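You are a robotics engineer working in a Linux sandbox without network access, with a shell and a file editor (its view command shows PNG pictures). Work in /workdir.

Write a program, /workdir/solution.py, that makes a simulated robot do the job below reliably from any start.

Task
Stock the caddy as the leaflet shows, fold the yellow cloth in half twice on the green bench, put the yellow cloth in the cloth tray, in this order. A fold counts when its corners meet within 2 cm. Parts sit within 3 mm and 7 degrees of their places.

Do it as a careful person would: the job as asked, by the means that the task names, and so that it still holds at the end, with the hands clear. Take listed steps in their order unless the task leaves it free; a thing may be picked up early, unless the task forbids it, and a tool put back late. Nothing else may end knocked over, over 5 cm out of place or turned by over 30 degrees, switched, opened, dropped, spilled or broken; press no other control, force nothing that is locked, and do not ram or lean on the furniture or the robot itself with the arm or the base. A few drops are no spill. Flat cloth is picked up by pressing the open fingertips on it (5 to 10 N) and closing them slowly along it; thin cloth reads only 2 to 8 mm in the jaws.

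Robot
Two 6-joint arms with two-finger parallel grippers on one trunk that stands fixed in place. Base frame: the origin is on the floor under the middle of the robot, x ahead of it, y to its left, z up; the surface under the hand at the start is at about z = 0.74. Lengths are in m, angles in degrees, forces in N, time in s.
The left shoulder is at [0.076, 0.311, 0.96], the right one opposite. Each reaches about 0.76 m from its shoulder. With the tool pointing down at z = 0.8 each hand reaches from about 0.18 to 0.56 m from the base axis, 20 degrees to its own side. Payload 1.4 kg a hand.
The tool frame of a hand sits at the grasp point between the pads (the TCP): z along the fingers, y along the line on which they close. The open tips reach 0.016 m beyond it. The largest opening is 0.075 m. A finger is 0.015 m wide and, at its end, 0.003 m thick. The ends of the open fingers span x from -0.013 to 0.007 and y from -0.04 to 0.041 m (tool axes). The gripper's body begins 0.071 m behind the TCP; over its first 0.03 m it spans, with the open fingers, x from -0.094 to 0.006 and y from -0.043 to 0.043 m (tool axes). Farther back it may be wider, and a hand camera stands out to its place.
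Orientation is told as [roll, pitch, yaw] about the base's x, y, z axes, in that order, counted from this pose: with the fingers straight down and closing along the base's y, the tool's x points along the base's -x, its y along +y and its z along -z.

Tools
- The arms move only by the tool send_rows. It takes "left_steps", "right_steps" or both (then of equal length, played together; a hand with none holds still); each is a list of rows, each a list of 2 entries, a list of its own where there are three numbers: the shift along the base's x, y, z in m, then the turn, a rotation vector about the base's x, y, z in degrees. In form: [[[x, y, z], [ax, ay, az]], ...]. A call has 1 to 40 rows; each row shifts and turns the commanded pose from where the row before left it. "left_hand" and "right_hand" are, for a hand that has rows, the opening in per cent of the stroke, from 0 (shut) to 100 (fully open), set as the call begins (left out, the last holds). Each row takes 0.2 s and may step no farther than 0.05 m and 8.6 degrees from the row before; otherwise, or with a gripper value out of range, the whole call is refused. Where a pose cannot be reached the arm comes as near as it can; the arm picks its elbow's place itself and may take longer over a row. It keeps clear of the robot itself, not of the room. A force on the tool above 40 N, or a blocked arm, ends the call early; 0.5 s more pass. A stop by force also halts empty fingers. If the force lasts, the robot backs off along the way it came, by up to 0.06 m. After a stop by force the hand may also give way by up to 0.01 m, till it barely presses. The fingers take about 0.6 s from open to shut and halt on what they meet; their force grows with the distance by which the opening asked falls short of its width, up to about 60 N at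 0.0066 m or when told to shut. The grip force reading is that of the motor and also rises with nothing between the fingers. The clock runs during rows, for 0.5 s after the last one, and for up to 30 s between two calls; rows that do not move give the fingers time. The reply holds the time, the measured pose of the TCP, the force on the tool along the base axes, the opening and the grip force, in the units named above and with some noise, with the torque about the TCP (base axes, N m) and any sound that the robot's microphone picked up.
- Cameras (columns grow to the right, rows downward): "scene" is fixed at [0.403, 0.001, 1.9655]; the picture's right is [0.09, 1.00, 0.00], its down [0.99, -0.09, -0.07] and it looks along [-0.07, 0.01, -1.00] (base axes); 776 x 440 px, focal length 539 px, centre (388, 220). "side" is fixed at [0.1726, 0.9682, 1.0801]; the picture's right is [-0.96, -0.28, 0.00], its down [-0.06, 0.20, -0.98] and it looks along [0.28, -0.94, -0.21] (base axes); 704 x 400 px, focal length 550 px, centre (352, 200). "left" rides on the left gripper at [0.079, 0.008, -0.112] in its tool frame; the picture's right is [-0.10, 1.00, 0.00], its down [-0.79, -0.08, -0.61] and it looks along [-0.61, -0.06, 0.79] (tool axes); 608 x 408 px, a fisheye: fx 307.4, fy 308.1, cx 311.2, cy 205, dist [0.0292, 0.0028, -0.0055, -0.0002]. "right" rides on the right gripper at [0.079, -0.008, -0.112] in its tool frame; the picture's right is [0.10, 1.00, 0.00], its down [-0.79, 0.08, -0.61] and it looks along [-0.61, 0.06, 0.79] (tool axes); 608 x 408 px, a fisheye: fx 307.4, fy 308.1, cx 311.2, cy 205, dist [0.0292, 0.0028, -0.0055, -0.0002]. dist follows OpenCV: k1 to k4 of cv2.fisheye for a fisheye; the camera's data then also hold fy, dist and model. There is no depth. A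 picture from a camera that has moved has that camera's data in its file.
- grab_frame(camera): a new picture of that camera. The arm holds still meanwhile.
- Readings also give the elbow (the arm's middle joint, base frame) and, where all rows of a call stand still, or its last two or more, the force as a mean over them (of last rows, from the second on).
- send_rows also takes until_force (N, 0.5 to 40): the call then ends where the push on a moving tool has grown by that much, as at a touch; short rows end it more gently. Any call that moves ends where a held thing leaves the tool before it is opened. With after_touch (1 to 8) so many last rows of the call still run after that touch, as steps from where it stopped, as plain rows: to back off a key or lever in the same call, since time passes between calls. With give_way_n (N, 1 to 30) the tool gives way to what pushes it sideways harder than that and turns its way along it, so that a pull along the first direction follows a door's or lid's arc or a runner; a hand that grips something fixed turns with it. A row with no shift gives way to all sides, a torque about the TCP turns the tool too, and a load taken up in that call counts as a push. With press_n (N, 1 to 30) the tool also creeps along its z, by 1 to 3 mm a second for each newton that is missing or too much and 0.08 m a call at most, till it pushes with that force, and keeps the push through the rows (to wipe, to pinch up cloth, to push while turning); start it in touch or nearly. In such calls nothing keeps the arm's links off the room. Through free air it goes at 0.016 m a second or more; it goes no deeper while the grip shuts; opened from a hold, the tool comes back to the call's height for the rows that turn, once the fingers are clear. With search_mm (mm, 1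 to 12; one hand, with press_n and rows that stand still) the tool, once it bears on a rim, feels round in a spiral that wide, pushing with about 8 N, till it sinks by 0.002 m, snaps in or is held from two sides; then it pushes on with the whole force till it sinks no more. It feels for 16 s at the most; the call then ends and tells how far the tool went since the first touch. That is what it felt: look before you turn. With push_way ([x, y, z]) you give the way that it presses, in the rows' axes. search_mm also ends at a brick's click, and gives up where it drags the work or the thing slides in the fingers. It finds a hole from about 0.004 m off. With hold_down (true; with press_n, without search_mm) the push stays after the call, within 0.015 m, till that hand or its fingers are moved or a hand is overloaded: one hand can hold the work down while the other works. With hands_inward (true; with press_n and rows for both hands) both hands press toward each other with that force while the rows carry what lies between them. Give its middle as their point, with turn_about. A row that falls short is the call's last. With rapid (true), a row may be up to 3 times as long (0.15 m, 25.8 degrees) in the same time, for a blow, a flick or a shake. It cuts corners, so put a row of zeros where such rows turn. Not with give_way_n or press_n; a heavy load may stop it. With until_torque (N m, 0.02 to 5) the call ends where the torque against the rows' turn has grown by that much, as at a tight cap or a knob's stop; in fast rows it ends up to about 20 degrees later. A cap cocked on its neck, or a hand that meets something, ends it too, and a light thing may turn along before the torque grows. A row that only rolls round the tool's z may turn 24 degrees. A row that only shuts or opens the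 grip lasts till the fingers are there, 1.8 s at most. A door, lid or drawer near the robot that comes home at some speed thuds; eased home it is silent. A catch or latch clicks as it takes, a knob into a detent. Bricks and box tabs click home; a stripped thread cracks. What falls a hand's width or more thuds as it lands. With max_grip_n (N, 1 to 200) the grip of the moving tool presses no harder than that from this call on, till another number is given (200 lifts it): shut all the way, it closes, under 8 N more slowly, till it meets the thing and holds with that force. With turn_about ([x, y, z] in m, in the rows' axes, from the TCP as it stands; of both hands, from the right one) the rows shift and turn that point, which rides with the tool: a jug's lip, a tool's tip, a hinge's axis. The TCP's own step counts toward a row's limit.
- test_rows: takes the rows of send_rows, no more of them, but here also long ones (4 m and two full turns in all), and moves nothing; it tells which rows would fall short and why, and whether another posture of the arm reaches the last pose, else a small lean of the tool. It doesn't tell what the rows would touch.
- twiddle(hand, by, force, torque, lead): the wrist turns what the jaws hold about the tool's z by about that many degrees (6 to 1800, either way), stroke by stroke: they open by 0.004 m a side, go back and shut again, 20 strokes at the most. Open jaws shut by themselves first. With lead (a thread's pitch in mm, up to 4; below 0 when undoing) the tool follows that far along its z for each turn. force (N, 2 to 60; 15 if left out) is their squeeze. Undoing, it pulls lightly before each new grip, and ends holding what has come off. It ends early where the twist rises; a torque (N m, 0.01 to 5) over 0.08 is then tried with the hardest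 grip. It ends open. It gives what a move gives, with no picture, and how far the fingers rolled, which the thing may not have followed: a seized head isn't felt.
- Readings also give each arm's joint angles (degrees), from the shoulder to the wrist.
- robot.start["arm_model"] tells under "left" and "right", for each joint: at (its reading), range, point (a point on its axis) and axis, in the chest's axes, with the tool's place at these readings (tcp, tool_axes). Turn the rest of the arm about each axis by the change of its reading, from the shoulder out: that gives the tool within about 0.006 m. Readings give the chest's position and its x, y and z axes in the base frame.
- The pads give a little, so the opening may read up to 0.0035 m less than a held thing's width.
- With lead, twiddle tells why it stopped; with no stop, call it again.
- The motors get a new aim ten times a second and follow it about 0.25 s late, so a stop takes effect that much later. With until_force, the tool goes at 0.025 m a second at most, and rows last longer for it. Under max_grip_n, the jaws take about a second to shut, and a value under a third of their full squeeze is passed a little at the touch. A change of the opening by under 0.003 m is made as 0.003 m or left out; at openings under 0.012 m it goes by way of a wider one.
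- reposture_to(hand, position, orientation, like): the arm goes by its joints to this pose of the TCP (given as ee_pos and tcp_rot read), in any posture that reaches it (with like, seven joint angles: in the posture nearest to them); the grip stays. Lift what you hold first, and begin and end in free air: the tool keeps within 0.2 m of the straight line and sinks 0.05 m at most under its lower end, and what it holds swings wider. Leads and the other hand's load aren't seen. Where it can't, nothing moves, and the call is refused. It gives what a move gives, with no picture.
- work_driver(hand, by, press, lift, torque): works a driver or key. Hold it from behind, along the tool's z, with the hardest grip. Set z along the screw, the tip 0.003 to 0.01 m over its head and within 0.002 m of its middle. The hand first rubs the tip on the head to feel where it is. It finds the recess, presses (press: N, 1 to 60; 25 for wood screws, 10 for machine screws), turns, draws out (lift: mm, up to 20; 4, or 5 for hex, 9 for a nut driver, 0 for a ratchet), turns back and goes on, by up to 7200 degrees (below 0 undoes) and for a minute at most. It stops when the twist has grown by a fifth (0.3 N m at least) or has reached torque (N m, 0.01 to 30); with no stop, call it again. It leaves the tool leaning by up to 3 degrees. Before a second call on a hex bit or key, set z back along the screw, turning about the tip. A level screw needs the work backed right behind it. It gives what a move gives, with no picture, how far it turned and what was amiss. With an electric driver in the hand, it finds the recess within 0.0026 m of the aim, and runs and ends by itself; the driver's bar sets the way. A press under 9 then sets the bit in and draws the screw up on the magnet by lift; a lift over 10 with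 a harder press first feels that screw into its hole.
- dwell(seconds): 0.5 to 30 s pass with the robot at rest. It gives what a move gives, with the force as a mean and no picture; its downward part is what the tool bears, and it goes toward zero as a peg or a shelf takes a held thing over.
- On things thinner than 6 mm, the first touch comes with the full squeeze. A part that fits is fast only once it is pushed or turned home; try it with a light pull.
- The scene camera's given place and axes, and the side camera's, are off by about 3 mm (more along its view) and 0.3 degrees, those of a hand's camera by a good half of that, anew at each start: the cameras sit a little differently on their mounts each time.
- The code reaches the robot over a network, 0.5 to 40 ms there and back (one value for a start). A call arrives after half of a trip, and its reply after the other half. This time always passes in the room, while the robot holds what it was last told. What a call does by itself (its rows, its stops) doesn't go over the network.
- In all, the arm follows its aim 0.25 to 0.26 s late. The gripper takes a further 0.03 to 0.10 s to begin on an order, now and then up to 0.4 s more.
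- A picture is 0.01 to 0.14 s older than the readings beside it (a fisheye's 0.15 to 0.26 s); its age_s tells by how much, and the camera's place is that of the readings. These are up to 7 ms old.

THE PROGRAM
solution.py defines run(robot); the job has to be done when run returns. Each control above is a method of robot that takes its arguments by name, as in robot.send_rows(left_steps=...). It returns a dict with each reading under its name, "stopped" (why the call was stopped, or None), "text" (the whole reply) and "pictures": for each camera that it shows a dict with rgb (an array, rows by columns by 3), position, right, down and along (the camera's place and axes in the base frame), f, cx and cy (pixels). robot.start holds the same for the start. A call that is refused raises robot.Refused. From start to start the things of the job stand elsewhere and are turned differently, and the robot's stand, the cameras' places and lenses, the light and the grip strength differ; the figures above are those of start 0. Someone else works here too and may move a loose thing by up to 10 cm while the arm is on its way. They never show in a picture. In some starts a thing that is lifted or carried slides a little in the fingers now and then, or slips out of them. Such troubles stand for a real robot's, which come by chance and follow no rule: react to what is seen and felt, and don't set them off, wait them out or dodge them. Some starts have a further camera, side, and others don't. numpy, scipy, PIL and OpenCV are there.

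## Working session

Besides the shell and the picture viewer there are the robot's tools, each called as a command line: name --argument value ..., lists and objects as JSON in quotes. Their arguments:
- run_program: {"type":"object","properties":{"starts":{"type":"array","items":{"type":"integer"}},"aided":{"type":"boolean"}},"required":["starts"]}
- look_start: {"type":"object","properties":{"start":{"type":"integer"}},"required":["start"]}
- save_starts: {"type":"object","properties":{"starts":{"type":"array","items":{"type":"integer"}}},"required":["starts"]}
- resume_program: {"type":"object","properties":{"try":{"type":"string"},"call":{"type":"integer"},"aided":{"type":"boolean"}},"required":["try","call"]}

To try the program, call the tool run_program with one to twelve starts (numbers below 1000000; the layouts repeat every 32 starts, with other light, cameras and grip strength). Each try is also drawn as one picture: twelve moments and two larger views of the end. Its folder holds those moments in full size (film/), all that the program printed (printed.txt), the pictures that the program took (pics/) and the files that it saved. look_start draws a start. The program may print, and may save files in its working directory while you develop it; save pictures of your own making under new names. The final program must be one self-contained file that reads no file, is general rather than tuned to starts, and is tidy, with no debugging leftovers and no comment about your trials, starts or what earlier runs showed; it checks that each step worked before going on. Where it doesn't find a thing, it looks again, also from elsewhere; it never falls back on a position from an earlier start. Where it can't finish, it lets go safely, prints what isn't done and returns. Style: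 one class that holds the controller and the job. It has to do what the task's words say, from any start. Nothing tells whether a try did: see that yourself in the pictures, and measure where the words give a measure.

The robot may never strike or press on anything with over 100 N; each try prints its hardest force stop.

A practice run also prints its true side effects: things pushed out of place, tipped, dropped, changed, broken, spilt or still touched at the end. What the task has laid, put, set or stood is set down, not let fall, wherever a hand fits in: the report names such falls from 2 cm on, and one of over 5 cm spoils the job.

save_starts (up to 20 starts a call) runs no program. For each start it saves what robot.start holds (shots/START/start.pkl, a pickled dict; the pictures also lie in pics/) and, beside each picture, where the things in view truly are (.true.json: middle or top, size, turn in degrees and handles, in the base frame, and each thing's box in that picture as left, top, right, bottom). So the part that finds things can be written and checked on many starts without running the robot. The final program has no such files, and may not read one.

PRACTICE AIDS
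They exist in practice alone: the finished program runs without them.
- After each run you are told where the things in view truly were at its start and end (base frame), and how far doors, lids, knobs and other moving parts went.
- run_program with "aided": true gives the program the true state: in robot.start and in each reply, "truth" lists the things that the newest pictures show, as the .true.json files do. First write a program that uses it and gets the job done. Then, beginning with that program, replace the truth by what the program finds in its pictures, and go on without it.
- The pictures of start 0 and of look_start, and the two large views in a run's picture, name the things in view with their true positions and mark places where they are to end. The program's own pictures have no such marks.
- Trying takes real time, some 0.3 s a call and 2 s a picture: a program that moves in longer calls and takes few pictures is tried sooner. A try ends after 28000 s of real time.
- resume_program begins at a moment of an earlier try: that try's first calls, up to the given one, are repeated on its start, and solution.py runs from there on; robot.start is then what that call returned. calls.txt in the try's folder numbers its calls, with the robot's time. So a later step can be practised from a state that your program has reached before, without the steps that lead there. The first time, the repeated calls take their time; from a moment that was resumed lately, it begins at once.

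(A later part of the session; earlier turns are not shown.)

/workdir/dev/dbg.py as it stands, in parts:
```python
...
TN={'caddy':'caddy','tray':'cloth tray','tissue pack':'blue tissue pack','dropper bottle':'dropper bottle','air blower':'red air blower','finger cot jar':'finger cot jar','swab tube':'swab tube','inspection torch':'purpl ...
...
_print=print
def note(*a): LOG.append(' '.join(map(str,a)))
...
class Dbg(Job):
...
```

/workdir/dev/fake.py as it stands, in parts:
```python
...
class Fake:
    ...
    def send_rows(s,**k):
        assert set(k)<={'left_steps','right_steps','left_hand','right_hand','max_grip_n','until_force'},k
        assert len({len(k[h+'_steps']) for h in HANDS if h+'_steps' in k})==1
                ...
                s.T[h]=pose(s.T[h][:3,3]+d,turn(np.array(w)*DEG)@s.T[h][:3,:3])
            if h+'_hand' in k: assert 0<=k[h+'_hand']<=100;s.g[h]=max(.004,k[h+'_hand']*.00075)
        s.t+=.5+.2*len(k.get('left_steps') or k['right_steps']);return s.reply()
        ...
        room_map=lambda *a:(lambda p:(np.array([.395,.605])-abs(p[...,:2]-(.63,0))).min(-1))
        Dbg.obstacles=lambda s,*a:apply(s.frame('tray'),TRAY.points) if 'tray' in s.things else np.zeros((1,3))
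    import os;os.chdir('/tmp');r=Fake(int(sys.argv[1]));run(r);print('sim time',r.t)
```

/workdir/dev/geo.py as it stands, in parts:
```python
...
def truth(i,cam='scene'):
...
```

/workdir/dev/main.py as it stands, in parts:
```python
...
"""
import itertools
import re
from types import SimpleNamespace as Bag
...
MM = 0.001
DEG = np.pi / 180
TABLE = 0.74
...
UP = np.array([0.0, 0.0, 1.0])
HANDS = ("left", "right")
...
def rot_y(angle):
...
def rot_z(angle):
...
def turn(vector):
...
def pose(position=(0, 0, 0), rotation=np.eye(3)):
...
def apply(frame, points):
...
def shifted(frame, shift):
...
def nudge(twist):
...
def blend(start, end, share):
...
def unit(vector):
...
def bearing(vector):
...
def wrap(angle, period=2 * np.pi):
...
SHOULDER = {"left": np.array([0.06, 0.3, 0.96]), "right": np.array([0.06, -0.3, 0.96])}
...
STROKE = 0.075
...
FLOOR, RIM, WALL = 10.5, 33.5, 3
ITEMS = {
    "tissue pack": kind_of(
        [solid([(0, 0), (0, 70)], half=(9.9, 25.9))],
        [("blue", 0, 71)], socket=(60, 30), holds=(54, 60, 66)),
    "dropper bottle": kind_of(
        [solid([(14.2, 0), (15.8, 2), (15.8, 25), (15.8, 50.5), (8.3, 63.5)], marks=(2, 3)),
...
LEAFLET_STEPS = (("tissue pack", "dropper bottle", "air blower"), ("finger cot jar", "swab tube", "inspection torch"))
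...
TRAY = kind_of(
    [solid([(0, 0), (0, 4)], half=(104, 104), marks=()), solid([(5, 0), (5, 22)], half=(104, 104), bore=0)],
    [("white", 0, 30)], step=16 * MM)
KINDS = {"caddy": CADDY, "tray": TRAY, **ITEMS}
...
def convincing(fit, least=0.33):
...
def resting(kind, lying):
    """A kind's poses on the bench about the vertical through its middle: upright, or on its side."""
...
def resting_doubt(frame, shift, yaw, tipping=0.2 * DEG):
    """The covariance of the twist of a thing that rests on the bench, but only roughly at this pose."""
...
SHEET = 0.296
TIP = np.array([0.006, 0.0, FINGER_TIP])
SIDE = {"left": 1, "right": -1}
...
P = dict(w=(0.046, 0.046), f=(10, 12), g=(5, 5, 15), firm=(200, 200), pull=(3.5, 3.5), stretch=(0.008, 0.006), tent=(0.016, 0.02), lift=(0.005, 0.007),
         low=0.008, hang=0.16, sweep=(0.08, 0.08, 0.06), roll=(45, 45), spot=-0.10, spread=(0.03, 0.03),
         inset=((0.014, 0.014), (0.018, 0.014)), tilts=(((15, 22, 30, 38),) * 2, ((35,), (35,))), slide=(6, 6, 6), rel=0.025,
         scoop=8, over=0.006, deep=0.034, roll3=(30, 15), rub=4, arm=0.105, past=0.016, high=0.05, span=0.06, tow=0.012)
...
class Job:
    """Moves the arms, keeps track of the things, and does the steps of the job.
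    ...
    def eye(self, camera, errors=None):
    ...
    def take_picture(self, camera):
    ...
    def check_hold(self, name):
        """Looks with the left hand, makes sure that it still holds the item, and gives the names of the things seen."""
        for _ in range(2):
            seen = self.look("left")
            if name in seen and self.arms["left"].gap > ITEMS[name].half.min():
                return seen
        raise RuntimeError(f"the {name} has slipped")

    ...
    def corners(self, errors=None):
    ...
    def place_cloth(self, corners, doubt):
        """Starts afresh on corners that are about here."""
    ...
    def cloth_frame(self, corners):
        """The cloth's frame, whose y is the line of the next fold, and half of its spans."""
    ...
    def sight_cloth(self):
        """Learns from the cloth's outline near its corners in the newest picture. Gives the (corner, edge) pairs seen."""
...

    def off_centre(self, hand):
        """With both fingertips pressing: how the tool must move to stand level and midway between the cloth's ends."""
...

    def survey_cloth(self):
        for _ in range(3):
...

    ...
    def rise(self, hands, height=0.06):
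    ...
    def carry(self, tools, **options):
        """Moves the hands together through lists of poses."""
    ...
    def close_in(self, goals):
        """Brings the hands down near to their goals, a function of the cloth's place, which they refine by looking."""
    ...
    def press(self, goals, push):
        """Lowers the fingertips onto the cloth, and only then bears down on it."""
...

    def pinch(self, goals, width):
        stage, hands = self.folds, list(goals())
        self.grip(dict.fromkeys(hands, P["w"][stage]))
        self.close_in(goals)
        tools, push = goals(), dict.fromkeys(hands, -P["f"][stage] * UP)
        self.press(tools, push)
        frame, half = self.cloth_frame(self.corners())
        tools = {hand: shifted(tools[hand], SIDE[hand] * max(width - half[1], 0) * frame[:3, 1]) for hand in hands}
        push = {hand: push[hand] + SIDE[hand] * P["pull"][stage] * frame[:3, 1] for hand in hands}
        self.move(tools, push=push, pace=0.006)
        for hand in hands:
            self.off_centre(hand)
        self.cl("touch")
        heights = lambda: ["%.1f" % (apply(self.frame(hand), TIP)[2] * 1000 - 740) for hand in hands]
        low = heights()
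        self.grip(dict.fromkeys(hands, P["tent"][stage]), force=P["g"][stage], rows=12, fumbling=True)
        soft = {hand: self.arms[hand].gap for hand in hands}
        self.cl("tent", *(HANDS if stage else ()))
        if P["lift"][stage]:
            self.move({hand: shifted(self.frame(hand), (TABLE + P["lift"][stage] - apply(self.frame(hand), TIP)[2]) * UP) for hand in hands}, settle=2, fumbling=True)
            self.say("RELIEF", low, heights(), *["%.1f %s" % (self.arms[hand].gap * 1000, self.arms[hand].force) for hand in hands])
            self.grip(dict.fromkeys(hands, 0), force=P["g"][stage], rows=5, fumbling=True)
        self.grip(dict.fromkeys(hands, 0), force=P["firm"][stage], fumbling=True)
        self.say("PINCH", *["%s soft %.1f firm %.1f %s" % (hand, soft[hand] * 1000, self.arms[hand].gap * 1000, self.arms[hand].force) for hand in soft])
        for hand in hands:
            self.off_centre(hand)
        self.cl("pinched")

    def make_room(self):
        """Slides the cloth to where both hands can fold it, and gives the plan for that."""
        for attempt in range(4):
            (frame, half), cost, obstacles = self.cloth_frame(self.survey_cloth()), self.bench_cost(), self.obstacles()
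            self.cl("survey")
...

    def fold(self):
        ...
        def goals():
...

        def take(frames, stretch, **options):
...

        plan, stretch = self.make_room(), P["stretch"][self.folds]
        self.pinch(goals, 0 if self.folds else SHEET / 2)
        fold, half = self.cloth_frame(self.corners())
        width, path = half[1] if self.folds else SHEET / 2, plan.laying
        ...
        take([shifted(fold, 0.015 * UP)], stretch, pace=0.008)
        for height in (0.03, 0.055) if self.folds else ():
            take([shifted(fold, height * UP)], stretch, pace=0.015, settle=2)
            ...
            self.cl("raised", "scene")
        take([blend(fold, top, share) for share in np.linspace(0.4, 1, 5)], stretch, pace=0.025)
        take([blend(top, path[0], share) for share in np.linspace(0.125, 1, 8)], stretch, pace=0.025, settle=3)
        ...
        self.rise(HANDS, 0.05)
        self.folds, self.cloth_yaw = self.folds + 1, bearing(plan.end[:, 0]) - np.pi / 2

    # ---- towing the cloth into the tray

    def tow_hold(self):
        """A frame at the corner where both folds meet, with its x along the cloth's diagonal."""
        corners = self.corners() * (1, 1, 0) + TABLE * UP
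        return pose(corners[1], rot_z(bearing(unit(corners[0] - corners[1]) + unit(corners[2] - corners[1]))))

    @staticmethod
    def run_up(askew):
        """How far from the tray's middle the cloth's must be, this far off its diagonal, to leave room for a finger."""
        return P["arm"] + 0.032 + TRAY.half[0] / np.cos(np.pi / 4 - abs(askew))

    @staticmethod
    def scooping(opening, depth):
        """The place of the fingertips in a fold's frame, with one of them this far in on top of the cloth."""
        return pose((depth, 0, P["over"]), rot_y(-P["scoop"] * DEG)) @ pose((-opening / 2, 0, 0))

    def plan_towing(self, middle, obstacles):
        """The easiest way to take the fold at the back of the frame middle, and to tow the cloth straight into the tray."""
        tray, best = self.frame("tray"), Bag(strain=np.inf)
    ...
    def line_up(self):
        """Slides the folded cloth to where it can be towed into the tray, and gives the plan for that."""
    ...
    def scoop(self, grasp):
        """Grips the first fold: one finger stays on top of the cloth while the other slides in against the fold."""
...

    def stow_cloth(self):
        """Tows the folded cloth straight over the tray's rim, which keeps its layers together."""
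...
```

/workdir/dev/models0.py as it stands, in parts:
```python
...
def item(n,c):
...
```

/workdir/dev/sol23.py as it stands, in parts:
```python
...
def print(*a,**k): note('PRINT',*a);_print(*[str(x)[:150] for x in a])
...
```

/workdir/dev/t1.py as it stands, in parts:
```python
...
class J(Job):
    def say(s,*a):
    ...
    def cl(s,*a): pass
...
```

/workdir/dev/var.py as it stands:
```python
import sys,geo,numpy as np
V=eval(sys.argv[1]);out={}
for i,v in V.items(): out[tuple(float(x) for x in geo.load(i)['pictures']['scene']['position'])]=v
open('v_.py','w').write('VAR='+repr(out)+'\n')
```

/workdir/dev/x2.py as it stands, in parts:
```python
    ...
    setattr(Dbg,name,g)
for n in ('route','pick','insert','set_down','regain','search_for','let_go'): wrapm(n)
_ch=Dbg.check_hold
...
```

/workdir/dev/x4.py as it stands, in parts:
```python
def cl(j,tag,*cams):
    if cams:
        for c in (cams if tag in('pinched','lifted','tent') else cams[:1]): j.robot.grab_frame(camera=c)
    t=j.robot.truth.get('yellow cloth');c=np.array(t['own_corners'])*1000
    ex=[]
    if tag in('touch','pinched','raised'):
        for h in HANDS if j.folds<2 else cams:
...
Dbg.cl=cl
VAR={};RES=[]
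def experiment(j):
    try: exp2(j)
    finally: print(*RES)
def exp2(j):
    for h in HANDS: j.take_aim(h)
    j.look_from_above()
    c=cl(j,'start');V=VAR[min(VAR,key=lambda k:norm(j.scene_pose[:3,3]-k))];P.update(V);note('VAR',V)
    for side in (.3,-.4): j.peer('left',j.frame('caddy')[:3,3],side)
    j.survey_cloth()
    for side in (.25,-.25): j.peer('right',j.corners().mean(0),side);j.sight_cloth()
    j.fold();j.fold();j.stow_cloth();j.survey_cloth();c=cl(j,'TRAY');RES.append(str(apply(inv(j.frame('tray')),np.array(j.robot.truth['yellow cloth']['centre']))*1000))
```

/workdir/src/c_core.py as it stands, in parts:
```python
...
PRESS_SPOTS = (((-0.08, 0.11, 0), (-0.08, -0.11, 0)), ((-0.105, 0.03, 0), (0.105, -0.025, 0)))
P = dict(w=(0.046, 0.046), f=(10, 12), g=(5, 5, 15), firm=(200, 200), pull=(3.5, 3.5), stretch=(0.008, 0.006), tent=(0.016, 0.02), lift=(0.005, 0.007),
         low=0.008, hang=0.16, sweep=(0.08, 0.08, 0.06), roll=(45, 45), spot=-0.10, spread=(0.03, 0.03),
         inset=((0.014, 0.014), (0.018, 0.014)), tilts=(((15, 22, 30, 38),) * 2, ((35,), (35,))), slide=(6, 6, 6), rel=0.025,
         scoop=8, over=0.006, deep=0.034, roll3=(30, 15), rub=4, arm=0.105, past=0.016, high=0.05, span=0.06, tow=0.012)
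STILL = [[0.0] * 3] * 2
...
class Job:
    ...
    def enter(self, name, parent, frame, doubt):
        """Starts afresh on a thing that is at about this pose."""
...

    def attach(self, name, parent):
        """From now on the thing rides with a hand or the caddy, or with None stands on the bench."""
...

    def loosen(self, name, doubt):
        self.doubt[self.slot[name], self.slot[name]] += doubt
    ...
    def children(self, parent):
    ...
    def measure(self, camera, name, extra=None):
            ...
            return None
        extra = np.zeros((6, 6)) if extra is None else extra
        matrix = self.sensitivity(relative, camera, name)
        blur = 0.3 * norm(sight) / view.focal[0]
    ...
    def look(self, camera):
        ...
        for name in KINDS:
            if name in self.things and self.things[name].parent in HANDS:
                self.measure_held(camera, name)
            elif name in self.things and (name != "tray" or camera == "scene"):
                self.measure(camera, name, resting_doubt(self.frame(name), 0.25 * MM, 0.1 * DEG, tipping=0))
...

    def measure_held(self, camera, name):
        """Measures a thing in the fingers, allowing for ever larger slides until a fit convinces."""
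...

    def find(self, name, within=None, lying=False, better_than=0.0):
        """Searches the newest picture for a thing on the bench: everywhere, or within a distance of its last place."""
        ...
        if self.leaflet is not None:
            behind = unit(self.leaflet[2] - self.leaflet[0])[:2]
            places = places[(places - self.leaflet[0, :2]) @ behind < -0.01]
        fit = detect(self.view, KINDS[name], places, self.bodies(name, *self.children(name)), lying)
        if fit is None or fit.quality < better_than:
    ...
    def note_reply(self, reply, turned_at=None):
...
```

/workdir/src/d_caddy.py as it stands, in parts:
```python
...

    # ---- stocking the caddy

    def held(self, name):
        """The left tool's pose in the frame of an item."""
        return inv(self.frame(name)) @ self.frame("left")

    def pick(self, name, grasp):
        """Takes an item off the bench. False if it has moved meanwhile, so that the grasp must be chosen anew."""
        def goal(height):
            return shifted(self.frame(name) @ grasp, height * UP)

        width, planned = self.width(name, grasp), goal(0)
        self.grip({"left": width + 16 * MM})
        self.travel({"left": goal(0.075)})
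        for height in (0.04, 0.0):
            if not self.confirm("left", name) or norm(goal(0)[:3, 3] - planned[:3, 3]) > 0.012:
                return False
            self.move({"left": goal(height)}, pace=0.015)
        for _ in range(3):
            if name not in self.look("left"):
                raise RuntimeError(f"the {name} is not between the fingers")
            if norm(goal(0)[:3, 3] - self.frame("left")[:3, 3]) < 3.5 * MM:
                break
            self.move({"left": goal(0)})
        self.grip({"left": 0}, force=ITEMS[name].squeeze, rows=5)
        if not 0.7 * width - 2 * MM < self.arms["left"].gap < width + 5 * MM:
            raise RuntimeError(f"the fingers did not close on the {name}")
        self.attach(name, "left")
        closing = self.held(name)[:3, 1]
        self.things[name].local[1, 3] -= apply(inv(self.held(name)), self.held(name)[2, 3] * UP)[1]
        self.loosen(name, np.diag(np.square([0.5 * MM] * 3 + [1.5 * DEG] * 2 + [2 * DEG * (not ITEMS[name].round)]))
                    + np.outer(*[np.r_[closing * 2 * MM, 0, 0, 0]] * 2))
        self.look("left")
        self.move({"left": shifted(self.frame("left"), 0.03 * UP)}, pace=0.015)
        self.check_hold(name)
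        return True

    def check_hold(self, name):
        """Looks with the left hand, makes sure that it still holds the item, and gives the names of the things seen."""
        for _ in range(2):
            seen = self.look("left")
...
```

```bash
cd /workdir/src; cp e_cloth.py ../dev/e_cloth_37.txt; cp d_caddy.py ../dev/d_caddy_13.txt; cp c_core.py ../dev/c_core_37.txt
python - <<'E'
import re
s=open('c_core.py').read()
a=s.index('    def attach(self');b=s.index('    def loosen(self')
s=s[:a]+s[b:]
s=s.replace('''        extra = np.zeros((6, 6)) if extra is None else extra
        matrix =''','''        extra, thing = np.zeros((6, 6)) if extra is None else extra, self.things[name]
        thing.local, self.errors[self.slot[name]] = thing.local @ nudge(self.errors[self.slot[name]]), 0
        matrix =''')
a=s.index('    def measure_held(self');b=s.index('    def find(self')
s=s[:a]+'''    def held(self, name):
        """The left tool's pose in the frame of an item."""
        return inv(self.frame(name)) @ self.frame("left")

    def sliding_doubt(self, name, slide, swing):
        """The covariance of the twist of a held item that may have slid along the pads and swung between them."""
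        grasp, up = self.held(name), self.frame(name)[2, :3]
        hinges = grasp[:3, 1] * swing, np.cross(grasp[:3, 1], UP) * swing * 0.2 * ITEMS[name].round
        twists = np.array([np.r_[slide * way, 0, 0, 0] for way in (up, 0.4 * np.cross(up, grasp[:3, 1]), 0.1 * grasp[:3, 1])]
                          + [np.r_[np.cross(grasp[:3, 3], hinge), hinge] for hinge in hinges])
        return twists.T @ twists

    def measure_held(self, name):
        """Measures the item in the left hand, allowing for ever larger slides until a fit convinces."""
        thing, frame = self.things[name], self.frame(name)
        for drop, slide, swing in ((0, 0.5, 0.7), (0, 4, 4), (0, 6, 10), (10, 4, 6), (20, 4, 6), (30, 4, 6), (42, 5, 6)):
            thing.local, self.errors[self.slot[name]] = inv(self.frame("left")) @ shifted(frame, -drop * MM * UP), 0
            self.measure("left", name, self.sliding_doubt(name, slide * MM, swing * DEG))
            if name in self.view.seen:
                return
        thing.local = inv(self.frame("left")) @ frame

'''+s[b:]
s=s.replace('''            if name in self.things and self.things[name].parent in HANDS:
                self.measure_held(camera, name)
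            elif name in self.things and (name != "tray" or camera == "scene"):''','''            if name in self.children(camera):
                self.measure_held(name)
            elif name in self.things and self.things[name].parent != "left" and (name != "tray" or camera != "left"):''')
s=s.replace('''            behind = unit(self.leaflet[2] - self.leaflet[0])[:2]
            places = places[(places - self.leaflet[0, :2]) @ behind < -0.01]
''','''            foot = (self.leaflet[1] - self.leaflet[0])[:2]
            along, behind = ((places - self.leaflet[:2, :2].mean(0)) @ rot_z(bearing(foot))[:2, :2]).T
            places = places[(behind < -0.01) | (abs(along) > norm(foot) / 2 + 0.02)]
''')
s=s.replace('tent=(0.016, 0.02), lift=(0.005, 0.007),','tent=((0.016, 0.016), (0.02, 0.027)), lift=((0.005, 0.005), (0.004, 0.007)), redo=0, least=(0.0008, 0.0022),')
s=s.replace('inset=((0.014, 0.014), (0.018, 0.014))','inset=((0.014, 0.014), (0.015, 0.024))')
open('c_core.py','w').write(s)

s=open('d_caddy.py').read()
a=s.index('    # ---- stocking the caddy')
s=s[:a]+'''    # ---- stocking the caddy

    def pick(self, name, grasp):
        """Takes an item off the bench. False if it has moved meanwhile, so that the grasp must be chosen anew."""
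        def goal(height):
            return shifted(self.frame(name) @ grasp, height * UP)

        width, planned = self.width(name, grasp), goal(0)
        self.grip({"left": width + 16 * MM})
        self.travel({"left": goal(0.075)})
        for height in (0.04, 0.0):
            if not self.confirm("left", name) or norm(goal(0)[:3, 3] - planned[:3, 3]) > 0.012:
                return False
            self.move({"left": goal(height)}, pace=0.015)
        for _ in range(3):
            if name not in self.look("left"):
                raise RuntimeError(f"the {name} is not between the fingers")
            if norm(goal(0)[:3, 3] - self.frame("left")[:3, 3]) < 3.5 * MM:
                break
            self.move({"left": goal(0)})
        self.grip({"left": 0}, force=ITEMS[name].squeeze, rows=5)
        if not 0.7 * width - 2 * MM < self.arms["left"].gap < width + 5 * MM:
            raise RuntimeError(f"the fingers did not close on the {name}")
        self.attach(name)
        self.look("left")
        self.move({"left": shifted(self.frame("left"), 0.03 * UP)}, pace=0.015)
        self.check_hold(name)
        return True

    def attach(self, name):
        """From now on the item rides with the left hand, whose pads have centred and squared it."""
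        grasp, kind = self.held(name), ITEMS[name]
        closing = unit((grasp[:3, 1] if kind.round else np.round(grasp[:3, 1])) * (1, 1, 0))
        grasp = pose(grasp[:3, 3] - closing * (closing @ grasp[:3, 3]), turn(np.cross(grasp[:3, 1], closing)) @ grasp[:3, :3])
        self.enter(name, "left", self.frame("left") @ inv(grasp), np.diag(np.square([0.2 * MM] * 3 + [0.2 * DEG] * 3)))
        self.loosen(name, self.sliding_doubt(name, 3 * MM, (5 if kind.round else 2) * DEG))
        self.things[name].gap, self.things[name].tries = self.arms["left"].gap, 0

    def check_hold(self, name):
        """Looks with the left hand, makes sure that it still holds the item, and gives the names of the things seen."""
        seen = self.look("left")
        if self.arms["left"].gap < self.things[name].gap - (6 if name in seen else 2.5) * MM:
            raise RuntimeError(f"the {name} has slipped")
        return seen

    def let_go(self, name, parent, seat):
        """Opens the fingers from an item that rests on a seat, and draws them up."""
        self.grip({"left": self.width(name, self.held(name)) + 8 * MM}, rows=3)
        self.enter(name, parent, seat, resting_doubt(seat, (0.7 if parent else 3) * MM, 1 * DEG))
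        self.move({"left": shifted(self.frame("left"), 0.06 * UP)}, pace=0.015)

    def set_down(self, name, seat=None):
        """Sets the held item on the bench: on the seat if it can, else where it is easiest to carry on from."""
        def options():
            yield [] if seat is None else [(seat, 0)]
            yield self.stopovers(name)
            yield self.stopovers(name, lying=True)
            yield [(shifted(frame, spot), 9 * lying) for spot in self.free_spots(name)
                   for lying in (False, True) for frame in resting(ITEMS[name], lying)[::3]]

        for seats in options():
            placings = [(*self.best_placing(name, place, self.held(name), self.obstacles()), place, onward) for place, onward in seats]
            strain, spin, place, _ = min(placings, key=lambda placing: placing[0] + placing[3], default=[np.inf] * 4)
            if strain < np.inf:
                break
        else:
            raise RuntimeError(f"there is no room to set the {name} down")
        self.travel({"left": shifted(place @ spin, 0.03 * UP) @ self.held(name)})
        for height in (0.008, -0.002):
            self.check_hold(name)
            self.move({"left": shifted(place @ spin, height * UP) @ self.held(name)}, pace=0.008)
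        self.check_hold(name)
        self.let_go(name, None, shifted(place @ spin, (self.frame(name) - place)[:3, 3] * (1, 1, 0)))

    def insert(self, name):
        """Puts the held item into its socket, or on the bench if that cannot be done with this hold."""
        def offset():
            if "caddy" not in self.check_hold(name) and "caddy" not in self.check_hold(name):
                raise RuntimeError("the caddy has been moved")
            return apply(inv(self.socket(name)), self.frame(name)[:3, 3])

        def lower(height, pace):
            self.move({"left": shifted(self.socket(name) @ spin, height * UP + self.nudge_(name)) @ self.held(name)}, pace=pace)
            return offset()

        def feel_for_socket():
            self.note_reply(self.robot.send_rows(left_steps=[STILL], press_n=8, search_mm=5, push_way=[0, 0, -1]))
            self.take_aim("left")
            return offset()

        depth, inside = (RIM - FLOOR) * MM, (RIM - FLOOR - 5) * MM
        strain, spin = self.best_placing(name, self.socket(name), self.held(name), self.obstacles())
        self.things[name].tries += 1
        if strain == np.inf or self.things[name].tries > 3:
            return self.set_down(name)
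        self.travel({"left": shifted(self.socket(name) @ spin, (depth + 0.03) * UP) @ self.held(name)})
        self.check_hold(name)
        if not self.confirm("left", "caddy"):
            return
        for attempt in range(5):
            if norm(lower(depth + 0.005, 0.012)[:2]) < 4.5 * MM:
                if lower(depth - 0.009, 0.006)[2] < inside or attempt % 2 and feel_for_socket()[2] < inside:
                    break
            lower(depth + 0.015, 0.012)
        else:
            raise RuntimeError(f"the {name} does not enter its socket")
        if not any(lower(-push, 0.008)[2] < 2.5 * MM for push in (0.002, 0.005, 0.008)):
            raise RuntimeError(f"the {name} does not reach the bottom of its socket")
        self.let_go(name, "caddy", self.socket(name) @ spin)
        if name not in self.look("left"):
            self.trace(name)

    def stocked(self, name):
        return name in self.children("caddy")

    def trace(self, name):
        """Finds out where an item that has left the fingers is: in its socket, or somewhere on the bench."""
        self.enter(name, "caddy", self.socket(name), resting_doubt(self.socket(name), 0.7 * MM, 1 * DEG))
        for side in (0, 0.4, -0.4):
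            self.peer("left", self.socket(name)[:3, 3], side)
            if convincing(self.view.seen.get(name), 0.45):
                return
        self.search_for(name)

    def regain(self, name):
        """After a setback: lifts the hand clear, and finds out whether it still holds the item or where that is."""
        arm, carried = self.arms["left"], name in self.children("left")
        if carried:
            self.grip({"left": 0}, force=ITEMS[name].squeeze, rows=8, fumbling=True)
            self.things[name].gap = arm.gap
        if not carried or arm.gap < 3 * MM:
            self.grip({"left": max(arm.gap + 12 * MM, 0.03)})
        if self.frame("left")[2, 3] < TABLE + 0.15:
            self.move({"left": shifted(self.frame("left"), 0.03 * UP)}, pace=0.015)
        if carried and not arm.opening:
            self.check_hold(name)
        elif carried or self.stocked(name) or name not in self.things:
            self.trace(name)

    def stock(self, name):
        """Brings an item into its socket from wherever it is."""
        upset, setbacks = False, 0
        for _ in range(16):
            try:
                if upset:
                    self.regain(name)
                upset = False
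                if name not in self.things:
                    self.search_for(name)
                if self.stocked(name):
                    return
                if self.children("left"):
                    self.insert(name)
                    continue
                move = self.route(name)
                if self.pick(name, move.grasp) and move.seat is not None:
                    self.set_down(name, move.seat)
            except RuntimeError as trouble:
                print(f"Setback: {trouble}.")
                upset, setbacks = True, setbacks + 1
                if setbacks > 6:
                    break
        if self.children("left"):
            self.set_down(name)

    def stock_caddy(self):
        """Stocks the caddy in the leaflet's steps. Within a step the far sockets come first, which leaves most room."""
        self.look_from_above()
        if "caddy" not in self.things:
            self.search_for("caddy")
        for side in (0.3, -0.3):
            self.peer("left", self.frame("caddy")[:3, 3], side)
            for name in ITEMS.keys() - self.things.keys():
                self.find(name)
        for step in LEAFLET_STEPS:
            for name in sorted(step, key=lambda name: -norm(self.socket(name)[:2, 3] - SHOULDER["left"][:2])):
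                self.stock(name)
'''
open('d_caddy.py','w').write(s)
E
grep -n "def look_from_above" -A 32 d_caddy.py | head -5
```

```text
4:    def look_from_above(self):
5-        """Parks the arms and brings all that the scene camera shows up to date."""
6-        self.park(*HANDS)
7-        seen = self.look("scene")
8-        for name in KINDS:
```

```bash
cd /workdir/src
python - <<'E'
s=open('c_core.py').read()
s=s.replace('''(name != "tray" or camera != "left")''','''(name != "tray" or camera == "scene")''')
open('c_core.py','w').write(s)
s=open('d_caddy.py').read()
s=s.replace(" + self.nudge_(name))",")")
a=s.index('    def stock_caddy(self)')
s=s[:a]+'''    def stock_caddy(self):
        """Stocks the caddy in the leaflet's steps. Within a step the far sockets come first, which leaves most room."""
        self.look_from_above()
        for name in KINDS:
            if name not in self.things:
                self.attempt(self.search_for, name)
        if "caddy" not in self.things:
            raise RuntimeError("the caddy is missing")
        for side in (0.3, -0.3):
            self.peer("left", self.frame("caddy")[:3, 3], side)
        for _ in range(2):
            for step in LEAFLET_STEPS:
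                for name in sorted(step, key=lambda name: -norm(self.socket(name)[:2, 3] - SHOULDER["left"][:2])):
                    self.stock(name)
            self.look_from_above()
            for name in [name for name in self.children("caddy") if name not in self.view.seen]:
                self.attempt(self.trace, name)
        missing = [name for name in ITEMS if not self.stocked(name)]
        if missing:
            raise RuntimeError("it lacks the " + " and the ".join(missing))
'''
s=s.replace('''        for _ in range(2):
            for step in LEAFLET_STEPS:''','''        for _ in range(2):
            if all(map(self.stocked, ITEMS)):
                return
            for step in LEAFLET_STEPS:''')
open('d_caddy.py','w').write(s)

s=open('e_cloth.py').read()
a=s.index('    def pinch(self');b=s.index('    def make_room')
s=s[:a]+'''    def pinch(self, goals, width):
        """Presses on the cloth, draws it up between the fingers, eases off and grips it. False if a grip is too thin."""
        stage, apart = self.folds, dict.fromkeys(HANDS, P["w"][self.folds])
        self.grip(apart)
        self.close_in(goals)
        tools, down = goals(), dict.fromkeys(HANDS, -P["f"][stage] * UP)
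        self.press(tools, down)
        frame, half = self.cloth_frame(self.corners())
        tools = {hand: shifted(tools[hand], SIDE[hand] * max(width - half[1], 0) * frame[:3, 1]) for hand in HANDS}
        self.move(tools, push={hand: down[hand] + SIDE[hand] * P["pull"][stage] * frame[:3, 1] for hand in HANDS}, pace=0.006)
        self.cl("touch")
        self.grip(dict(zip(HANDS, P["tent"][stage])), force=P["g"][stage], rows=12, fumbling=True)
        self.cl("tent")
        self.move({hand: shifted(self.frame(hand), (TABLE + lift - apply(self.frame(hand), TIP)[2]) * UP)
                   for hand, lift in zip(HANDS, P["lift"][stage])}, settle=2, fumbling=True)
        self.say("RELIEF", *["%.1f" % (apply(self.frame(hand), TIP)[2] * 1000 - 740) for hand in HANDS])
        self.grip(dict.fromkeys(HANDS, 0), force=P["g"][stage], rows=5, fumbling=True)
        self.grip(dict.fromkeys(HANDS, 0), force=P["firm"][stage], fumbling=True)
        self.say("PINCH", *["%s soft 0 firm %.1f %s" % (hand, self.arms[hand].gap * 1000, self.arms[hand].force) for hand in HANDS])
        self.cl("pinched", *(HANDS if stage else ()))
        return self.arms["left"].gap > P["least"][stage] and self.arms["right"].gap > P["least"][0] and not self.redo()

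    def unpinch(self):
        """Undoes a pinch: the fingers press again and smooth the cloth out as they open."""
        self.grip(dict(zip(HANDS, P["tent"][self.folds])), rows=3)
        self.move({hand: shifted(self.frame(hand), (TABLE - apply(self.frame(hand), TIP)[2]) * UP) for hand in HANDS},
                  push=dict.fromkeys(HANDS, -P["f"][self.folds] / 2 * UP), settle=2)
        self.grip(dict.fromkeys(HANDS, P["w"][self.folds] + 4 * MM), rows=4)
        self.rise(HANDS, 0.05)
        self.cl("undone", *HANDS)

'''+s[b:]
s=s.replace('''        self.pinch(goals, 0 if self.folds else SHEET / 2)
''','''        for last in (False, False, True):
            if self.pinch(goals, 0 if self.folds else SHEET / 2) or last:
                break
            self.unpinch()
            self.place_cloth(self.corners(), 6 * MM)
''')
a=s.index('        for height in (0.03, 0.055) if self.folds');b=s.index('        take([blend(fold, top, share)')
s=s[:a]+s[b:]
a=s.index('    def off_centre');b=s.index('    def survey_cloth')
s=s[:a]+s[b:]
s=s.replace('''        self.folds, self.cloth_yaw = self.folds + 1, bearing(plan.end[:, 0]) - np.pi / 2
''','''        self.folds, self.cloth_yaw = self.folds + 1, bearing(plan.end[:, 0]) - np.pi / 2

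    def spans(self):
        """Surveys the cloth and gives its two spans, the longer one first."""
        return np.sort(2 * self.cloth_frame(self.survey_cloth())[1])[::-1]

    def fold_cloth(self):
        self.survey_cloth()
        for side in (0.25, -0.25):
            self.peer("right", self.corners().mean(0), side)
            self.sight_cloth()
        for _ in range(5):
            self.attempt(self.fold)
            spans = self.spans()
            self.say("SPANS", spans * 1000)
            self.folds = int((spans < 0.75 * SHEET).sum())
            if self.folds == 2:
                break
        if spans[0] > SHEET / 2 + 0.03:
            raise RuntimeError("its corners do not meet")
''')
a=s.index('    def stow_cloth(self)')
s=s[:a]+'''    def tow(self):
        """Tows the folded cloth straight over the tray's rim, which keeps its layers together."""
        plan, tray = self.line_up(), self.frame("tray")
        self.scoop(plan.grasp)
        if "tray" not in self.look("scene") and self.find("tray", 0.14) and norm((self.frame("tray") - tray)[:2, 3]) > 0.015:
            raise RuntimeError("the tray has been moved")
        self.carry({"right": plan.tools}, pace=P["tow"])
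        self.grip({"right": 0.03}, rows=3)
        self.move({"right": self.frame("right") @ pose(-0.04 * UP)}, pace=0.015)
        self.rise(["right"], 0.05)
        self.ground, self.cloth_yaw = TABLE + 4 * MM, plan.yaw

    def stow_cloth(self):
        if self.folds < 2:
            raise RuntimeError("it is not folded")
        if "tray" not in self.things:
            self.search_for("tray")
        for _ in range(3):
            self.attempt(self.tow)
            inside = abs(apply(inv(self.frame("tray")), self.survey_cloth())[:, :2]) - TRAY.half
            self.cl("TRAY")
            self.say("INSIDE", inside.max() * 1000)
            if inside.mean(0).max() < 0:
                break
        if inside.max() > 0:
            raise RuntimeError("it is not wholly inside")
'''
open('e_cloth.py','w').write(s)
open('f_main.py','w').write('''
    # ---- the whole job

    def hands_off(self):
        """Opens both hands from the cloth and lifts them. An item in the left hand stays there."""
        for hand, arm in self.arms.items():
            if not self.children(hand):
                self.grip({hand: max(arm.gap, 0.03)}, rows=3)
            if self.frame(hand)[2, 3] < TABLE + 0.12:
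                self.rise([hand])

    def attempt(self, step, *arguments):
        """Does a step. If it goes wrong, frees the hands and gives what the trouble was."""
        try:
            step(*arguments)
        except (RuntimeError, self.robot.Refused) as trouble:
            print(f"Setback: {trouble}.")
            with contextlib.suppress(RuntimeError, self.robot.Refused):
                self.hands_off()
            return trouble

    def work(self):
        for hand in HANDS:
            self.take_aim(hand)
        for title, step in (("stock the caddy", self.stock_caddy), ("fold the cloth in half twice", self.fold_cloth),
                            ("put the cloth in its tray", self.stow_cloth)):
            trouble = self.attempt(step)
            print(f"Not done: {title}; {trouble}." if trouble else f"Done: {title}.")
        self.attempt(self.park, *HANDS)


def run(robot):
    Job(robot).work()
''')
s=open('a_geometry.py').read()
s=s.replace('import itertools\n','import contextlib\nimport itertools\n')
open('a_geometry.py','w').write(s)
E
cat > build.sh <<'E'
#!/bin/bash
cd /workdir/src; cat a_*.py b_*.py c_*.py d_*.py e_*.py f_*.py > ../dev/main.py
if [ $# = 0 ]; then grep -vE '^\s*self\.(say|cl)\(' ../dev/main.py | sed 's/ and not self.redo()//' > ../solution.py
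else cat ../dev/main.py $(for f in "$@"; do echo ../dev/$f; done) > ../solution.py; fi
E
cat ../dev/t3.sh ../dev/t1.sh; sed -n 1,60p ../dev/t1.py
```

```text
python - <<'F' > /tmp/cmds
V=eval(__import__('subprocess').check_output(['python','mk.py']))
for k,v in V.items(): print('python t1.py "[%d]" "%s"'%(k%32,v))
F
tr '\n' '\0' < /tmp/cmds | xargs -0 -P2 -n1 bash -c | sed 's/\[15, 15\]//;s/\[35, 35\]//;s/, /,/g;s/gap \[[^]]*\]//g;s/  */ /g'
(python t1.py "range(0,32,2)" "${1:-{\}}" > /tmp/a.txt & python t1.py "range(1,32,2)" "${1:-{\}}" >/tmp/b.txt; wait); sort -n /tmp/a.txt /tmp/b.txt | sed 's/\[15, 15\]//;s/\[35, 35\]//;s/, /,/g;s/  */ /g'
from main import *;import geo,time,sys,main,re
np.set_printoptions(precision=0,suppress=True,linewidth=200)
class R: pass
import os;FROM=int(os.environ.get('FROM',0))
PTS=np.concatenate([lattice(*np.linspace(*b,4).T)*MM for b in HAND_BOXES]+[SHUT_HAND])
def gap(a,b): return min(hand_distance(apply(inv(x)@y,PTS),.02).min() for x,y in((a,b),(b,a))),norm(apply(a,-WRIST_TO_TCP)-apply(b,-WRIST_TO_TCP))
def rect(f,a,b): return apply(f,[(-a,-b,0),(a,-b,0),(a,b,0),(-a,b,0)])
class J(Job):
    def say(s,*a):
        if s.folds>=FROM and (a[0][:4]!='HERE' or not s.folds and 'HERE' not in s.out): s.out+=' '+' '.join(map(str,a))
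    def cl(s,*a): pass
    def pinch(s,*a): raise StopIteration
    def grip(s,*a): raise StopIteration
    def survey_cloth(s,*a): s.place_cloth(s.C,0);return s.C
    def slide_cloth(s,sl):
        s.C=apply(sl.end@inv(s.cloth_frame(s.C)[0] if s.folds<2 else s.tow_hold()@pose((P['arm'],0,0))),s.C)
def one(i):
    r=R();r.start=geo.load(i);j=J(r);T=geo.truth(i);j.out=str(i);j.overview=None
    for n,t in(('caddy','caddy'),('tray','cloth tray')):
        o=T[t];m=o.get('centre',o.get('top'));j.enter(n,None,pose((m[0],m[1],TABLE),rot_z(o['yaw']*DEG)),np.eye(6)*1e-6)
    for n in ITEMS: j.enter(n,'caddy',j.socket(n),np.eye(6)*1e-6)
    v=view_of(r.start['pictures']['scene'],j.tone['scene']);j.leaflet=find_leaflet(v,j.bodies())
    b=T['green bench'];b=np.array(b.get('top',b.get('centre'))[:2])
    j.out+=' e%d'%(1000*b[0]-395)
    main.room_map=lambda *a:(lambda p:(np.array([.395,.605])-abs(p[...,:2]-b)).min(-1))
    j.C=np.array(T['yellow cloth']['own_corners'])[[1,2,3,0]];j.C[:,2]=TABLE
    try:
        for k in(0,1):
            p=j.make_room();j.folds+=1;p.way=1
            j.C=rect(p.end@pose((p.way*.07,0,0),rot_z(-p.way*np.pi/2)),(.148,.072)[k],.072)
        j.line_up()
    except RuntimeError as e: j.say(str(e))
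    return j.out
if len(sys.argv)>2: P.update(eval(sys.argv[2]))
for i in eval(sys.argv[1]):
    t=time.time();print(re.sub(r'(\.\d)\d+|np.float64|\.(?=[ \]])',r'\1',one(i)).replace('  ',' ').replace('SLIDE','S').replace('PLAN','P'),'%.0fs'%(time.time()-t))
```

```bash
cd /workdir/dev; python - <<'E'
a=open('x4.py').read();b=open('x2.py').read()
a=a[:a.index('VAR={}')].replace("(cams if tag in('pinched','lifted','tent') else cams[:1])","(cams if tag in('pinched','undone') else cams[:1] if SHOW else ())").replace("    t=j.robot.truth.get('yellow cloth');c=","    t=j.robot.truth.get('yellow cloth')\n    if t is None: return\n    c=")
b=b[:b.index('def experiment')].replace("'let_go')","'let_go','trace')")
open('x6.py','w').write('SHOW=False\n'+a+b+'''
VAR={};RES=[]
def redo(s):
    r=P['redo'] and s.folds==1
    if r: P['redo']-=1
    return r
Dbg.redo=redo
_ins=Dbg.insert
def ins(s,name):
    if P.get('drop')==name[:3]:
        P['drop']=None;F=s.frame('left');s.move({'left':shifted(F,.01*UP)@pose(rotation=rot_y(-24*DEG))});s.grip({'left':STROKE},rows=4);s.move({'left':shifted(s.frame('left'),.04*UP)});raise RuntimeError('TEST drop')
    s.bias=np.array(P.pop('off')[1:]+(0,))*MM if P.get('off',[0])[0]==name[:3] else 0*UP
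    try: return _ins(s,name)
    finally: s.bias=0*UP
Dbg.insert=ins;Dbg.bias=0*UP
Dbg.socket=lambda s,n:Job.socket(s,n)@pose(s.bias)
def ta(s,h): s.bias=0*UP;Job.take_aim(s,h)
Dbg.take_aim=ta
def sock(j):
    T=j.robot.truth;out=[]
    if 'caddy' not in T or 'caddy' not in j.things: return
    c=T['caddy'];y=bearing(j.frame('caddy')[:,0]);R=rot_z(y+wrap(c['yaw']*DEG-y,np.pi/2))
    for n,k in ITEMS.items():
        t=T.get(TN[n],{});d=(np.array(t.get('centre',t.get('top',[0]*3)))-c['centre'])@R*1000
        e=norm(d[:2]-k.socket);z=t.get('foot_top_z',[0])[0]*1000-750.5
        if e>3.5 or abs(z)>2.5 or t.get('tilt',0)>6: out.append('%s %.0f z%.0f t%s'%(n[:3],e,z,t.get('tilt')))
    RES.append('SOCK '+(' '.join(out) or 'ok'))
def sc(s):
    try:
        if P.get('skip'):
            s.look_from_above()
            for side in (.3,-.3): s.peer('left',s.frame('caddy')[:3,3],side)
        else: Job.stock_caddy(s)
    finally:
        if not P.get('skip'): sock(s)
    if P.get('only'): raise KeyboardInterrupt
Dbg.stock_caddy=sc
def print(*a,**k):
    note('PRINT',*a);x=' '.join(map(str,a))
    if not x.startswith('Done'): RES.append(x[:60].replace('Setback: ','!'))
def experiment(j):
    k=min(VAR,key=lambda k:norm(j.scene_pose[:3,3]-k),default=None)
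    V=VAR[k] if k is not None and norm(j.scene_pose[:3,3]-k)<1e-3 else {};P.update(V);note('VAR',V)
    try: j.work()
    except KeyboardInterrupt: pass
    finally: _print(*RES,'t%.0f'%j.robot.time);note('RES',*RES)
''')
E
cat > mk.py <<'E'
C=dict(name='C');E=dict(name='E',w=(.046,.075),tent=((.016,.016),(.024,.028)),lift=((.005,.005),(.007,.007)));R=dict(name='R',redo=1)
V={2:dict(C,off=('swa',3,0)),5:dict(E,drop='dro'),8:dict(R,off=('fin',0,3)),10:dict(C,drop='air'),17:dict(E,off=('tis',2.5,1)),19:R,27:C,31:E,3:dict(R,drop='tis'),7:dict(C,drop='fin'),29:dict(E,drop='swa'),13:dict(R,drop='ins')}
print(V)
E
python var.py "$(python mk.py)"; cd ../src; ./build.sh dbg.py x6.py v_.py; cd ../dev; time python fake.py 29; grep -vE "look|find" /tmp/log.txt | cut -c1-200 | head -60
```

```text
!the air blower is nowhere to be seen. !the air blower is nowhere to be seen. !the air blower is nowhere to be seen. !the air blower is nowhere to be seen. !the air blower is nowhere to be seen. !the air blower is nowhere to be seen. !the air blower is nowhere to be seen. !the air blower is nowhere to be seen. !the air blower is nowhere to be seen. !the air blower is nowhere to be seen. !the air blower is nowhere to be seen. !the air blower is nowhere to be seen. !the air blower is nowhere to be seen. !the air blower is nowhere to be seen. !the air blower is nowhere to be seen. SOCK tis 275 z-10 t0 dro 240 z-10 t0 air 304 z-10 t0 fin 310 z-10 t0 swa 162 z-10 t0 ins 249 z-10 t0 !it lacks the tissue pack and the dropper bottle and Not done: stock the caddy; it lacks the tissue pack and the  FOLD2 408 LAUNCH 408 TRAY 408 t2360
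VAR {'name': 'E', 'w': (0.046, 0.075), 'tent': ((0.016, 0.016), (0.024, 0.028)), 'lift': ((0.005, 0.005), (0.007, 0.007)), 'drop': 'swa'}
    TEXT reposture_to None ['']
    TEXT reposture_to None ['']
    TEXT send_rows None ['']
    TEXT send_rows None ['']
    TEXT send_rows None ['']
    TEXT send_rows None ['']
    TEXT send_rows None ['']
    TEXT send_rows None ['']
    TEXT send_rows None ['']
    TEXT send_rows None ['']
[18 21] << search_for ('air blower',) FAILED the air blower is nowhere to be seen
PRINT Setback: the air blower is nowhere to be seen.
    TEXT send_rows None ['']
    TEXT send_rows None ['']
    TEXT send_rows None ['']
    TEXT send_rows None ['']
[24 29] == route tissue pack tilt 22 None 0.0s
    TEXT send_rows None ['']
    TEXT send_rows None ['']
    TEXT send_rows None ['']
[29 38] << search_for ('tissue pack',) None gap 35.8
[29 38] << pick ('tissue pack',) False gap 35.8
[29 38] == route tissue pack tilt 22 None 0.0s
    TEXT send_rows None ['']
    TEXT send_rows None ['']
    TEXT send_rows None ['']
[34 50] << search_for ('tissue pack',) None gap 35.8
[34 50] << pick ('tissue pack',) False gap 35.8
[34 50] == route tissue pack tilt 22 None 0.0s
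    TEXT send_rows None ['']
    TEXT send_rows None ['']
    TEXT send_rows None ['']
[39 62] << search_for ('tissue pack',) None gap 35.8
[39 62] << pick ('tissue pack',) False gap 35.8
[39 62] == route tissue pack tilt 22 None 0.0s
    TEXT send_rows None ['']
    TEXT send_rows None ['']
    TEXT send_rows None ['']
[44 74] << search_for ('tissue pack',) None gap 35.8
[44 74] << pick ('tissue pack',) False gap 35.8
[44 74] == route tissue pack tilt 22 None 0.0s
    TEXT send_rows None ['']
    TEXT send_rows None ['']
    TEXT send_rows None ['']
[49 86] << search_for ('tissue pack',) None gap 35.8
[49 86] << pick ('tissue pack',) False gap 35.8
[49 86] == route tissue pack tilt 22 None 0.0s
    TEXT send_rows None ['']
    TEXT send_rows None ['']
    TEXT send_rows None ['']
[54 98] << search_for ('tissue pack',) None gap 35.8
[54 98] << pick ('tissue pack',) False gap 35.8
[54 98] == route tissue pack tilt 22 None 0.0s
    TEXT send_rows None ['']
    TEXT send_rows None ['']
    TEXT send_rows None ['']
[59 110] << search_for ('tissue pack',) None gap 35.8
[59 110] << pick ('tissue pack',) False gap 35.8
[59 110] == route tissue pack tilt 22 None 0.0s
real	5m15.225s
user	5m4.062s
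sys	0m16.481s
```

```bash
cd /workdir/dev; python - <<'E'
s=open('fake.py').read()
s=s.replace("        Dbg.obstacles=lambda s,*a:","""        def lk(s,c):
            if c=='scene' and not s.things: return Job.look(s,c)
            if c=='scene' or s.view is None: s.take_picture(c)
            s.view.seen={n:Bag(quality=.8,edges=.8) for n in s.things}
            if c=='left':
                for n in s.children('left'): s.loosen(n,s.sliding_doubt(n,MM,DEG))
            return set(s.things)
        Dbg.look=lk;Dbg.sight_cloth=lambda s:set()
        def fd(s,n,*a,**k):
            t=s.robot.r.truth;t=[x for x in t if x['name']==TN[n]][0];m=t.get('centre',t.get('top'))
            if n in('caddy','tray') and Job.find(s,n): return True
            s.enter(n,None,pose((m[0],m[1],TABLE),rot_z(t.get('yaw',0)*DEG)),np.eye(6)*1e-6);return True
        Dbg.find=fd
        _pk=Dbg.pick
        def pk(s,n,g): s.robot.r.least=s.width(n,g);return _pk(s,n,g)
        Dbg.pick=pk
        _lg=Dbg.let_go
        def lg(s,*a): s.robot.r.least=.004;return _lg(s,*a)
        Dbg.let_go=lg
        if 0: Dbg.obstacles=lambda s,*a:""")
s=s.replace("s.g[h]=max(.004,","s.g[h]=max(getattr(s,'least',.004),").replace("'until_force'}","'until_force','press_n','search_mm','push_way'}")
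open('fake.py','w').write(s)
E
time python fake.py 29; grep -vE "look|find|TEXT|  at " /tmp/log.txt | cut -c1-160 | head -70;  python fake.py 13
```

```text
!TEST drop. SOCK tis 275 z-10 t0 dro 240 z-10 t0 air 304 z-10 t0 fin 310 z-10 t0 swa 162 z-10 t0 ins 249 z-10 t0 FOLD2 408 LAUNCH 408 TRAY 408 t356
VAR {'name': 'E', 'w': (0.046, 0.075), 'tent': ((0.016, 0.016), (0.024, 0.028)), 'lift': ((0.005, 0.005), (0.007, 0.007)), 'drop': 'swa'}
[6 12] == route tissue pack tilt 22 None 0.1s
[15 24] << pick ('tissue pack',) True gap 19.8
[21 36] << let_go ('tissue pack',) None gap 27.8
[21 36] << insert ('tissue pack',) None gap 27.8
[21 36] == route dropper bottle tilt 16 None 0.5s
[30 50] << pick ('dropper bottle',) True gap 31.6
[36 61] << let_go ('dropper bottle',) None gap 39.6
[36 61] << insert ('dropper bottle',) None gap 39.6
[36 61] == route air blower tilt 16 None 0.5s
[45 74] << pick ('air blower',) True gap 42.6
[51 85] << let_go ('air blower',) None gap 50.6
[51 85] << insert ('air blower',) None gap 50.6
[51 85] == route finger cot jar tilt 16 None 0.7s
[60 99] << pick ('finger cot jar',) True gap 39.6
[66 111] << let_go ('finger cot jar',) None gap 47.6
[66 111] << insert ('finger cot jar',) None gap 47.6
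[66 111] == route swab tube tilt 16 None 0.3s
[75 123] << pick ('swab tube',) True gap 23.6
PRINT Setback: TEST drop.
[79 129] << regain ('swab tube',) None gap 23.6
[85 139] << let_go ('swab tube',) None gap 31.6
[85 139] << insert ('swab tube',) None gap 31.6
[85 139] == route inspection torch tilt 22 None 0.3s
[94 152] << pick ('inspection torch',) True gap 21.0
[100 161] << let_go ('inspection torch',) None gap 29.0
[100 161] << insert ('inspection torch',) None gap 29.0
PRINT Done: stock the caddy.
[108 177] CLOTH survey [[256, 60, 741], [303, -232, 741], [592, -171, 741], [551, 93, 741]] top 0.765
[108 177] HERE 3.7 [440. -30.] 0 [296. 296.]
[108 177] PLAN 3.7 [380. -30.] [15, 15]
[114 194] CLOTH touch [[256, 60, 741], [303, -232, 741], [592, -171, 741], [551, 93, 741]] l [417, 127, 718] roll -4.3 d [-163, -117, 171, 132] r [417, -184, 72
[115 197] CLOTH tent [[256, 60, 741], [303, -232, 741], [592, -171, 741], [551, 93, 741]] top 0.765
[116 198] RELIEF 10.9 10.6
[118 200] PINCH left soft 0 firm 4.0 [0 0 0] right soft 0 firm 4.0 [0 0 0]
[118 200] CLOTH pinched [[256, 60, 741], [303, -232, 741], [592, -171, 741], [551, 93, 741]] l [419, 123, 751] roll -3.9 d [-162, -113, 175, 132] r [419, -180, 
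[121 207] CLOTH lifted [[256, 60, 741], [303, -232, 741], [592, -171, 741], [551, 93, 741]] top 0.765
[123 213] CLOTH laid [[256, 60, 741], [303, -232, 741], [592, -171, 741], [551, 93, 741]] top 0.765
[128 225] SPANS [296. 144.]
[130 225] CLOTH survey [[256, 60, 741], [303, -232, 741], [592, -171, 741], [551, 93, 741]] top 0.765
F1 [232, -185, 0] [247, -161, 0]
[130 225] HERE inf [440. -30.] -90 [296. 144.]
[130 225] SLIDE 5.0 [420. -60.] -10
[137 248] CLOTH survey [[256, 60, 741], [303, -232, 741], [592, -171, 741], [551, 93, 741]] top 0.765
F1 [232, -185, 0] [247, -161, 0]
[137 248] HERE 3.9 [440. -30.] -10 [296. 144.]
[137 248] PLAN 3.9 [380.9 -19.6] [35, 35]
[144 270] CLOTH touch [[256, 60, 741], [303, -232, 741], [592, -171, 741], [551, 93, 741]] l [425, 66, 700] roll -5.9 d [-169, -80, 196, 116] r [387, -117, 703]
[145 273] CLOTH tent [[256, 60, 741], [303, -232, 741], [592, -171, 741], [551, 93, 741]] top 0.765
[146 274] RELIEF 13.6 12.7
[148 276] PINCH left soft 0 firm 4.0 [0 0 0] right soft 0 firm 4.0 [0 0 0]
[150 276] CLOTH pinched [[256, 60, 741], [303, -232, 741], [592, -171, 741], [551, 93, 741]] l [426, 62, 754] roll -5.3 d [-166, -74, 201, 119] r [390, -114, 75
[153 283] CLOTH lifted [[256, 60, 741], [303, -232, 741], [592, -171, 741], [551, 93, 741]] top 0.765
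[155 290] CLOTH laid [[256, 60, 741], [303, -232, 741], [592, -171, 741], [551, 93, 741]] top 0.765
[160 303] SPANS [144. 144.]
PRINT Done: fold the cloth in half twice.
[162 304] CLOTH FOLD2 [[256, 60, 741], [303, -232, 741], [592, -171, 741], [551, 93, 741]] top 0.765
  S FOLD2 [[-123, -170, 0], [170, -123, 0], [109, 166, 0], [-156, 126, 0]] 409 top 0.765
[162 304] HERE inf [442.6 -28.2] 35
[162 304] SLIDE 3.6 [ 597.8 -120.1] 76 (0, 10, 330, 27)
[169 324] CLOTH LAUNCH [[256, 60, 741], [303, -232, 741], [592, -171, 741], [551, 93, 741]] top 0.765
  S LAUNCH [[-123, -170, 0], [170, -123, 0], [109, 166, 0], [-156, 126, 0]] 409 top 0.765
[169 324] HERE 1.9 [ 598.6 -117. ] 76
[169 324] PLAN3 1.9 (0, 10, 273, -2, 24, 30)
[174 335] CLOTH touch [[256, 60, 741], [303, -232, 741], [592, -171, 741], [551, 93, 741]] r [546, -213, 718] roll 6.1 d [194, -76, 55, 299] top 0.765
  S touch [[-123, -170, 0], [170, -123, 0], [109, 166, 0], [-156, 126, 0]] 409 top 0.765
[180 340] PINCH 4.0
[181 340] CLOTH pinched [[256, 60, 741], [303, -232, 741], [592, -171, 741], [551, 93, 741]] r [564, -184, 740] roll 8.5 d [162, -107, 19, 263] top 0.765
  S pinched [[-123, -170, 0], [170, -123, 0], [109, 166, 0], [-156, 126, 0]] 409 top 0.765
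[188 355] CLOTH TRAY [[256, 60, 741], [303, -232, 741], [592, -171, 741], [551, 93, 741]] top 0.765
!TEST drop. SOCK tis 300 z-10 t0 dro 226 z-10 t0 air 213 z-10 t0 fin 363 z-10 t0 swa 202 z-10 t0 ins 109 z-10 t0 FOLD2 408 LAUNCH 408 TRAY 408 t399
real	0m8.318s
user	0m8.435s
sys	0m0.100s
```

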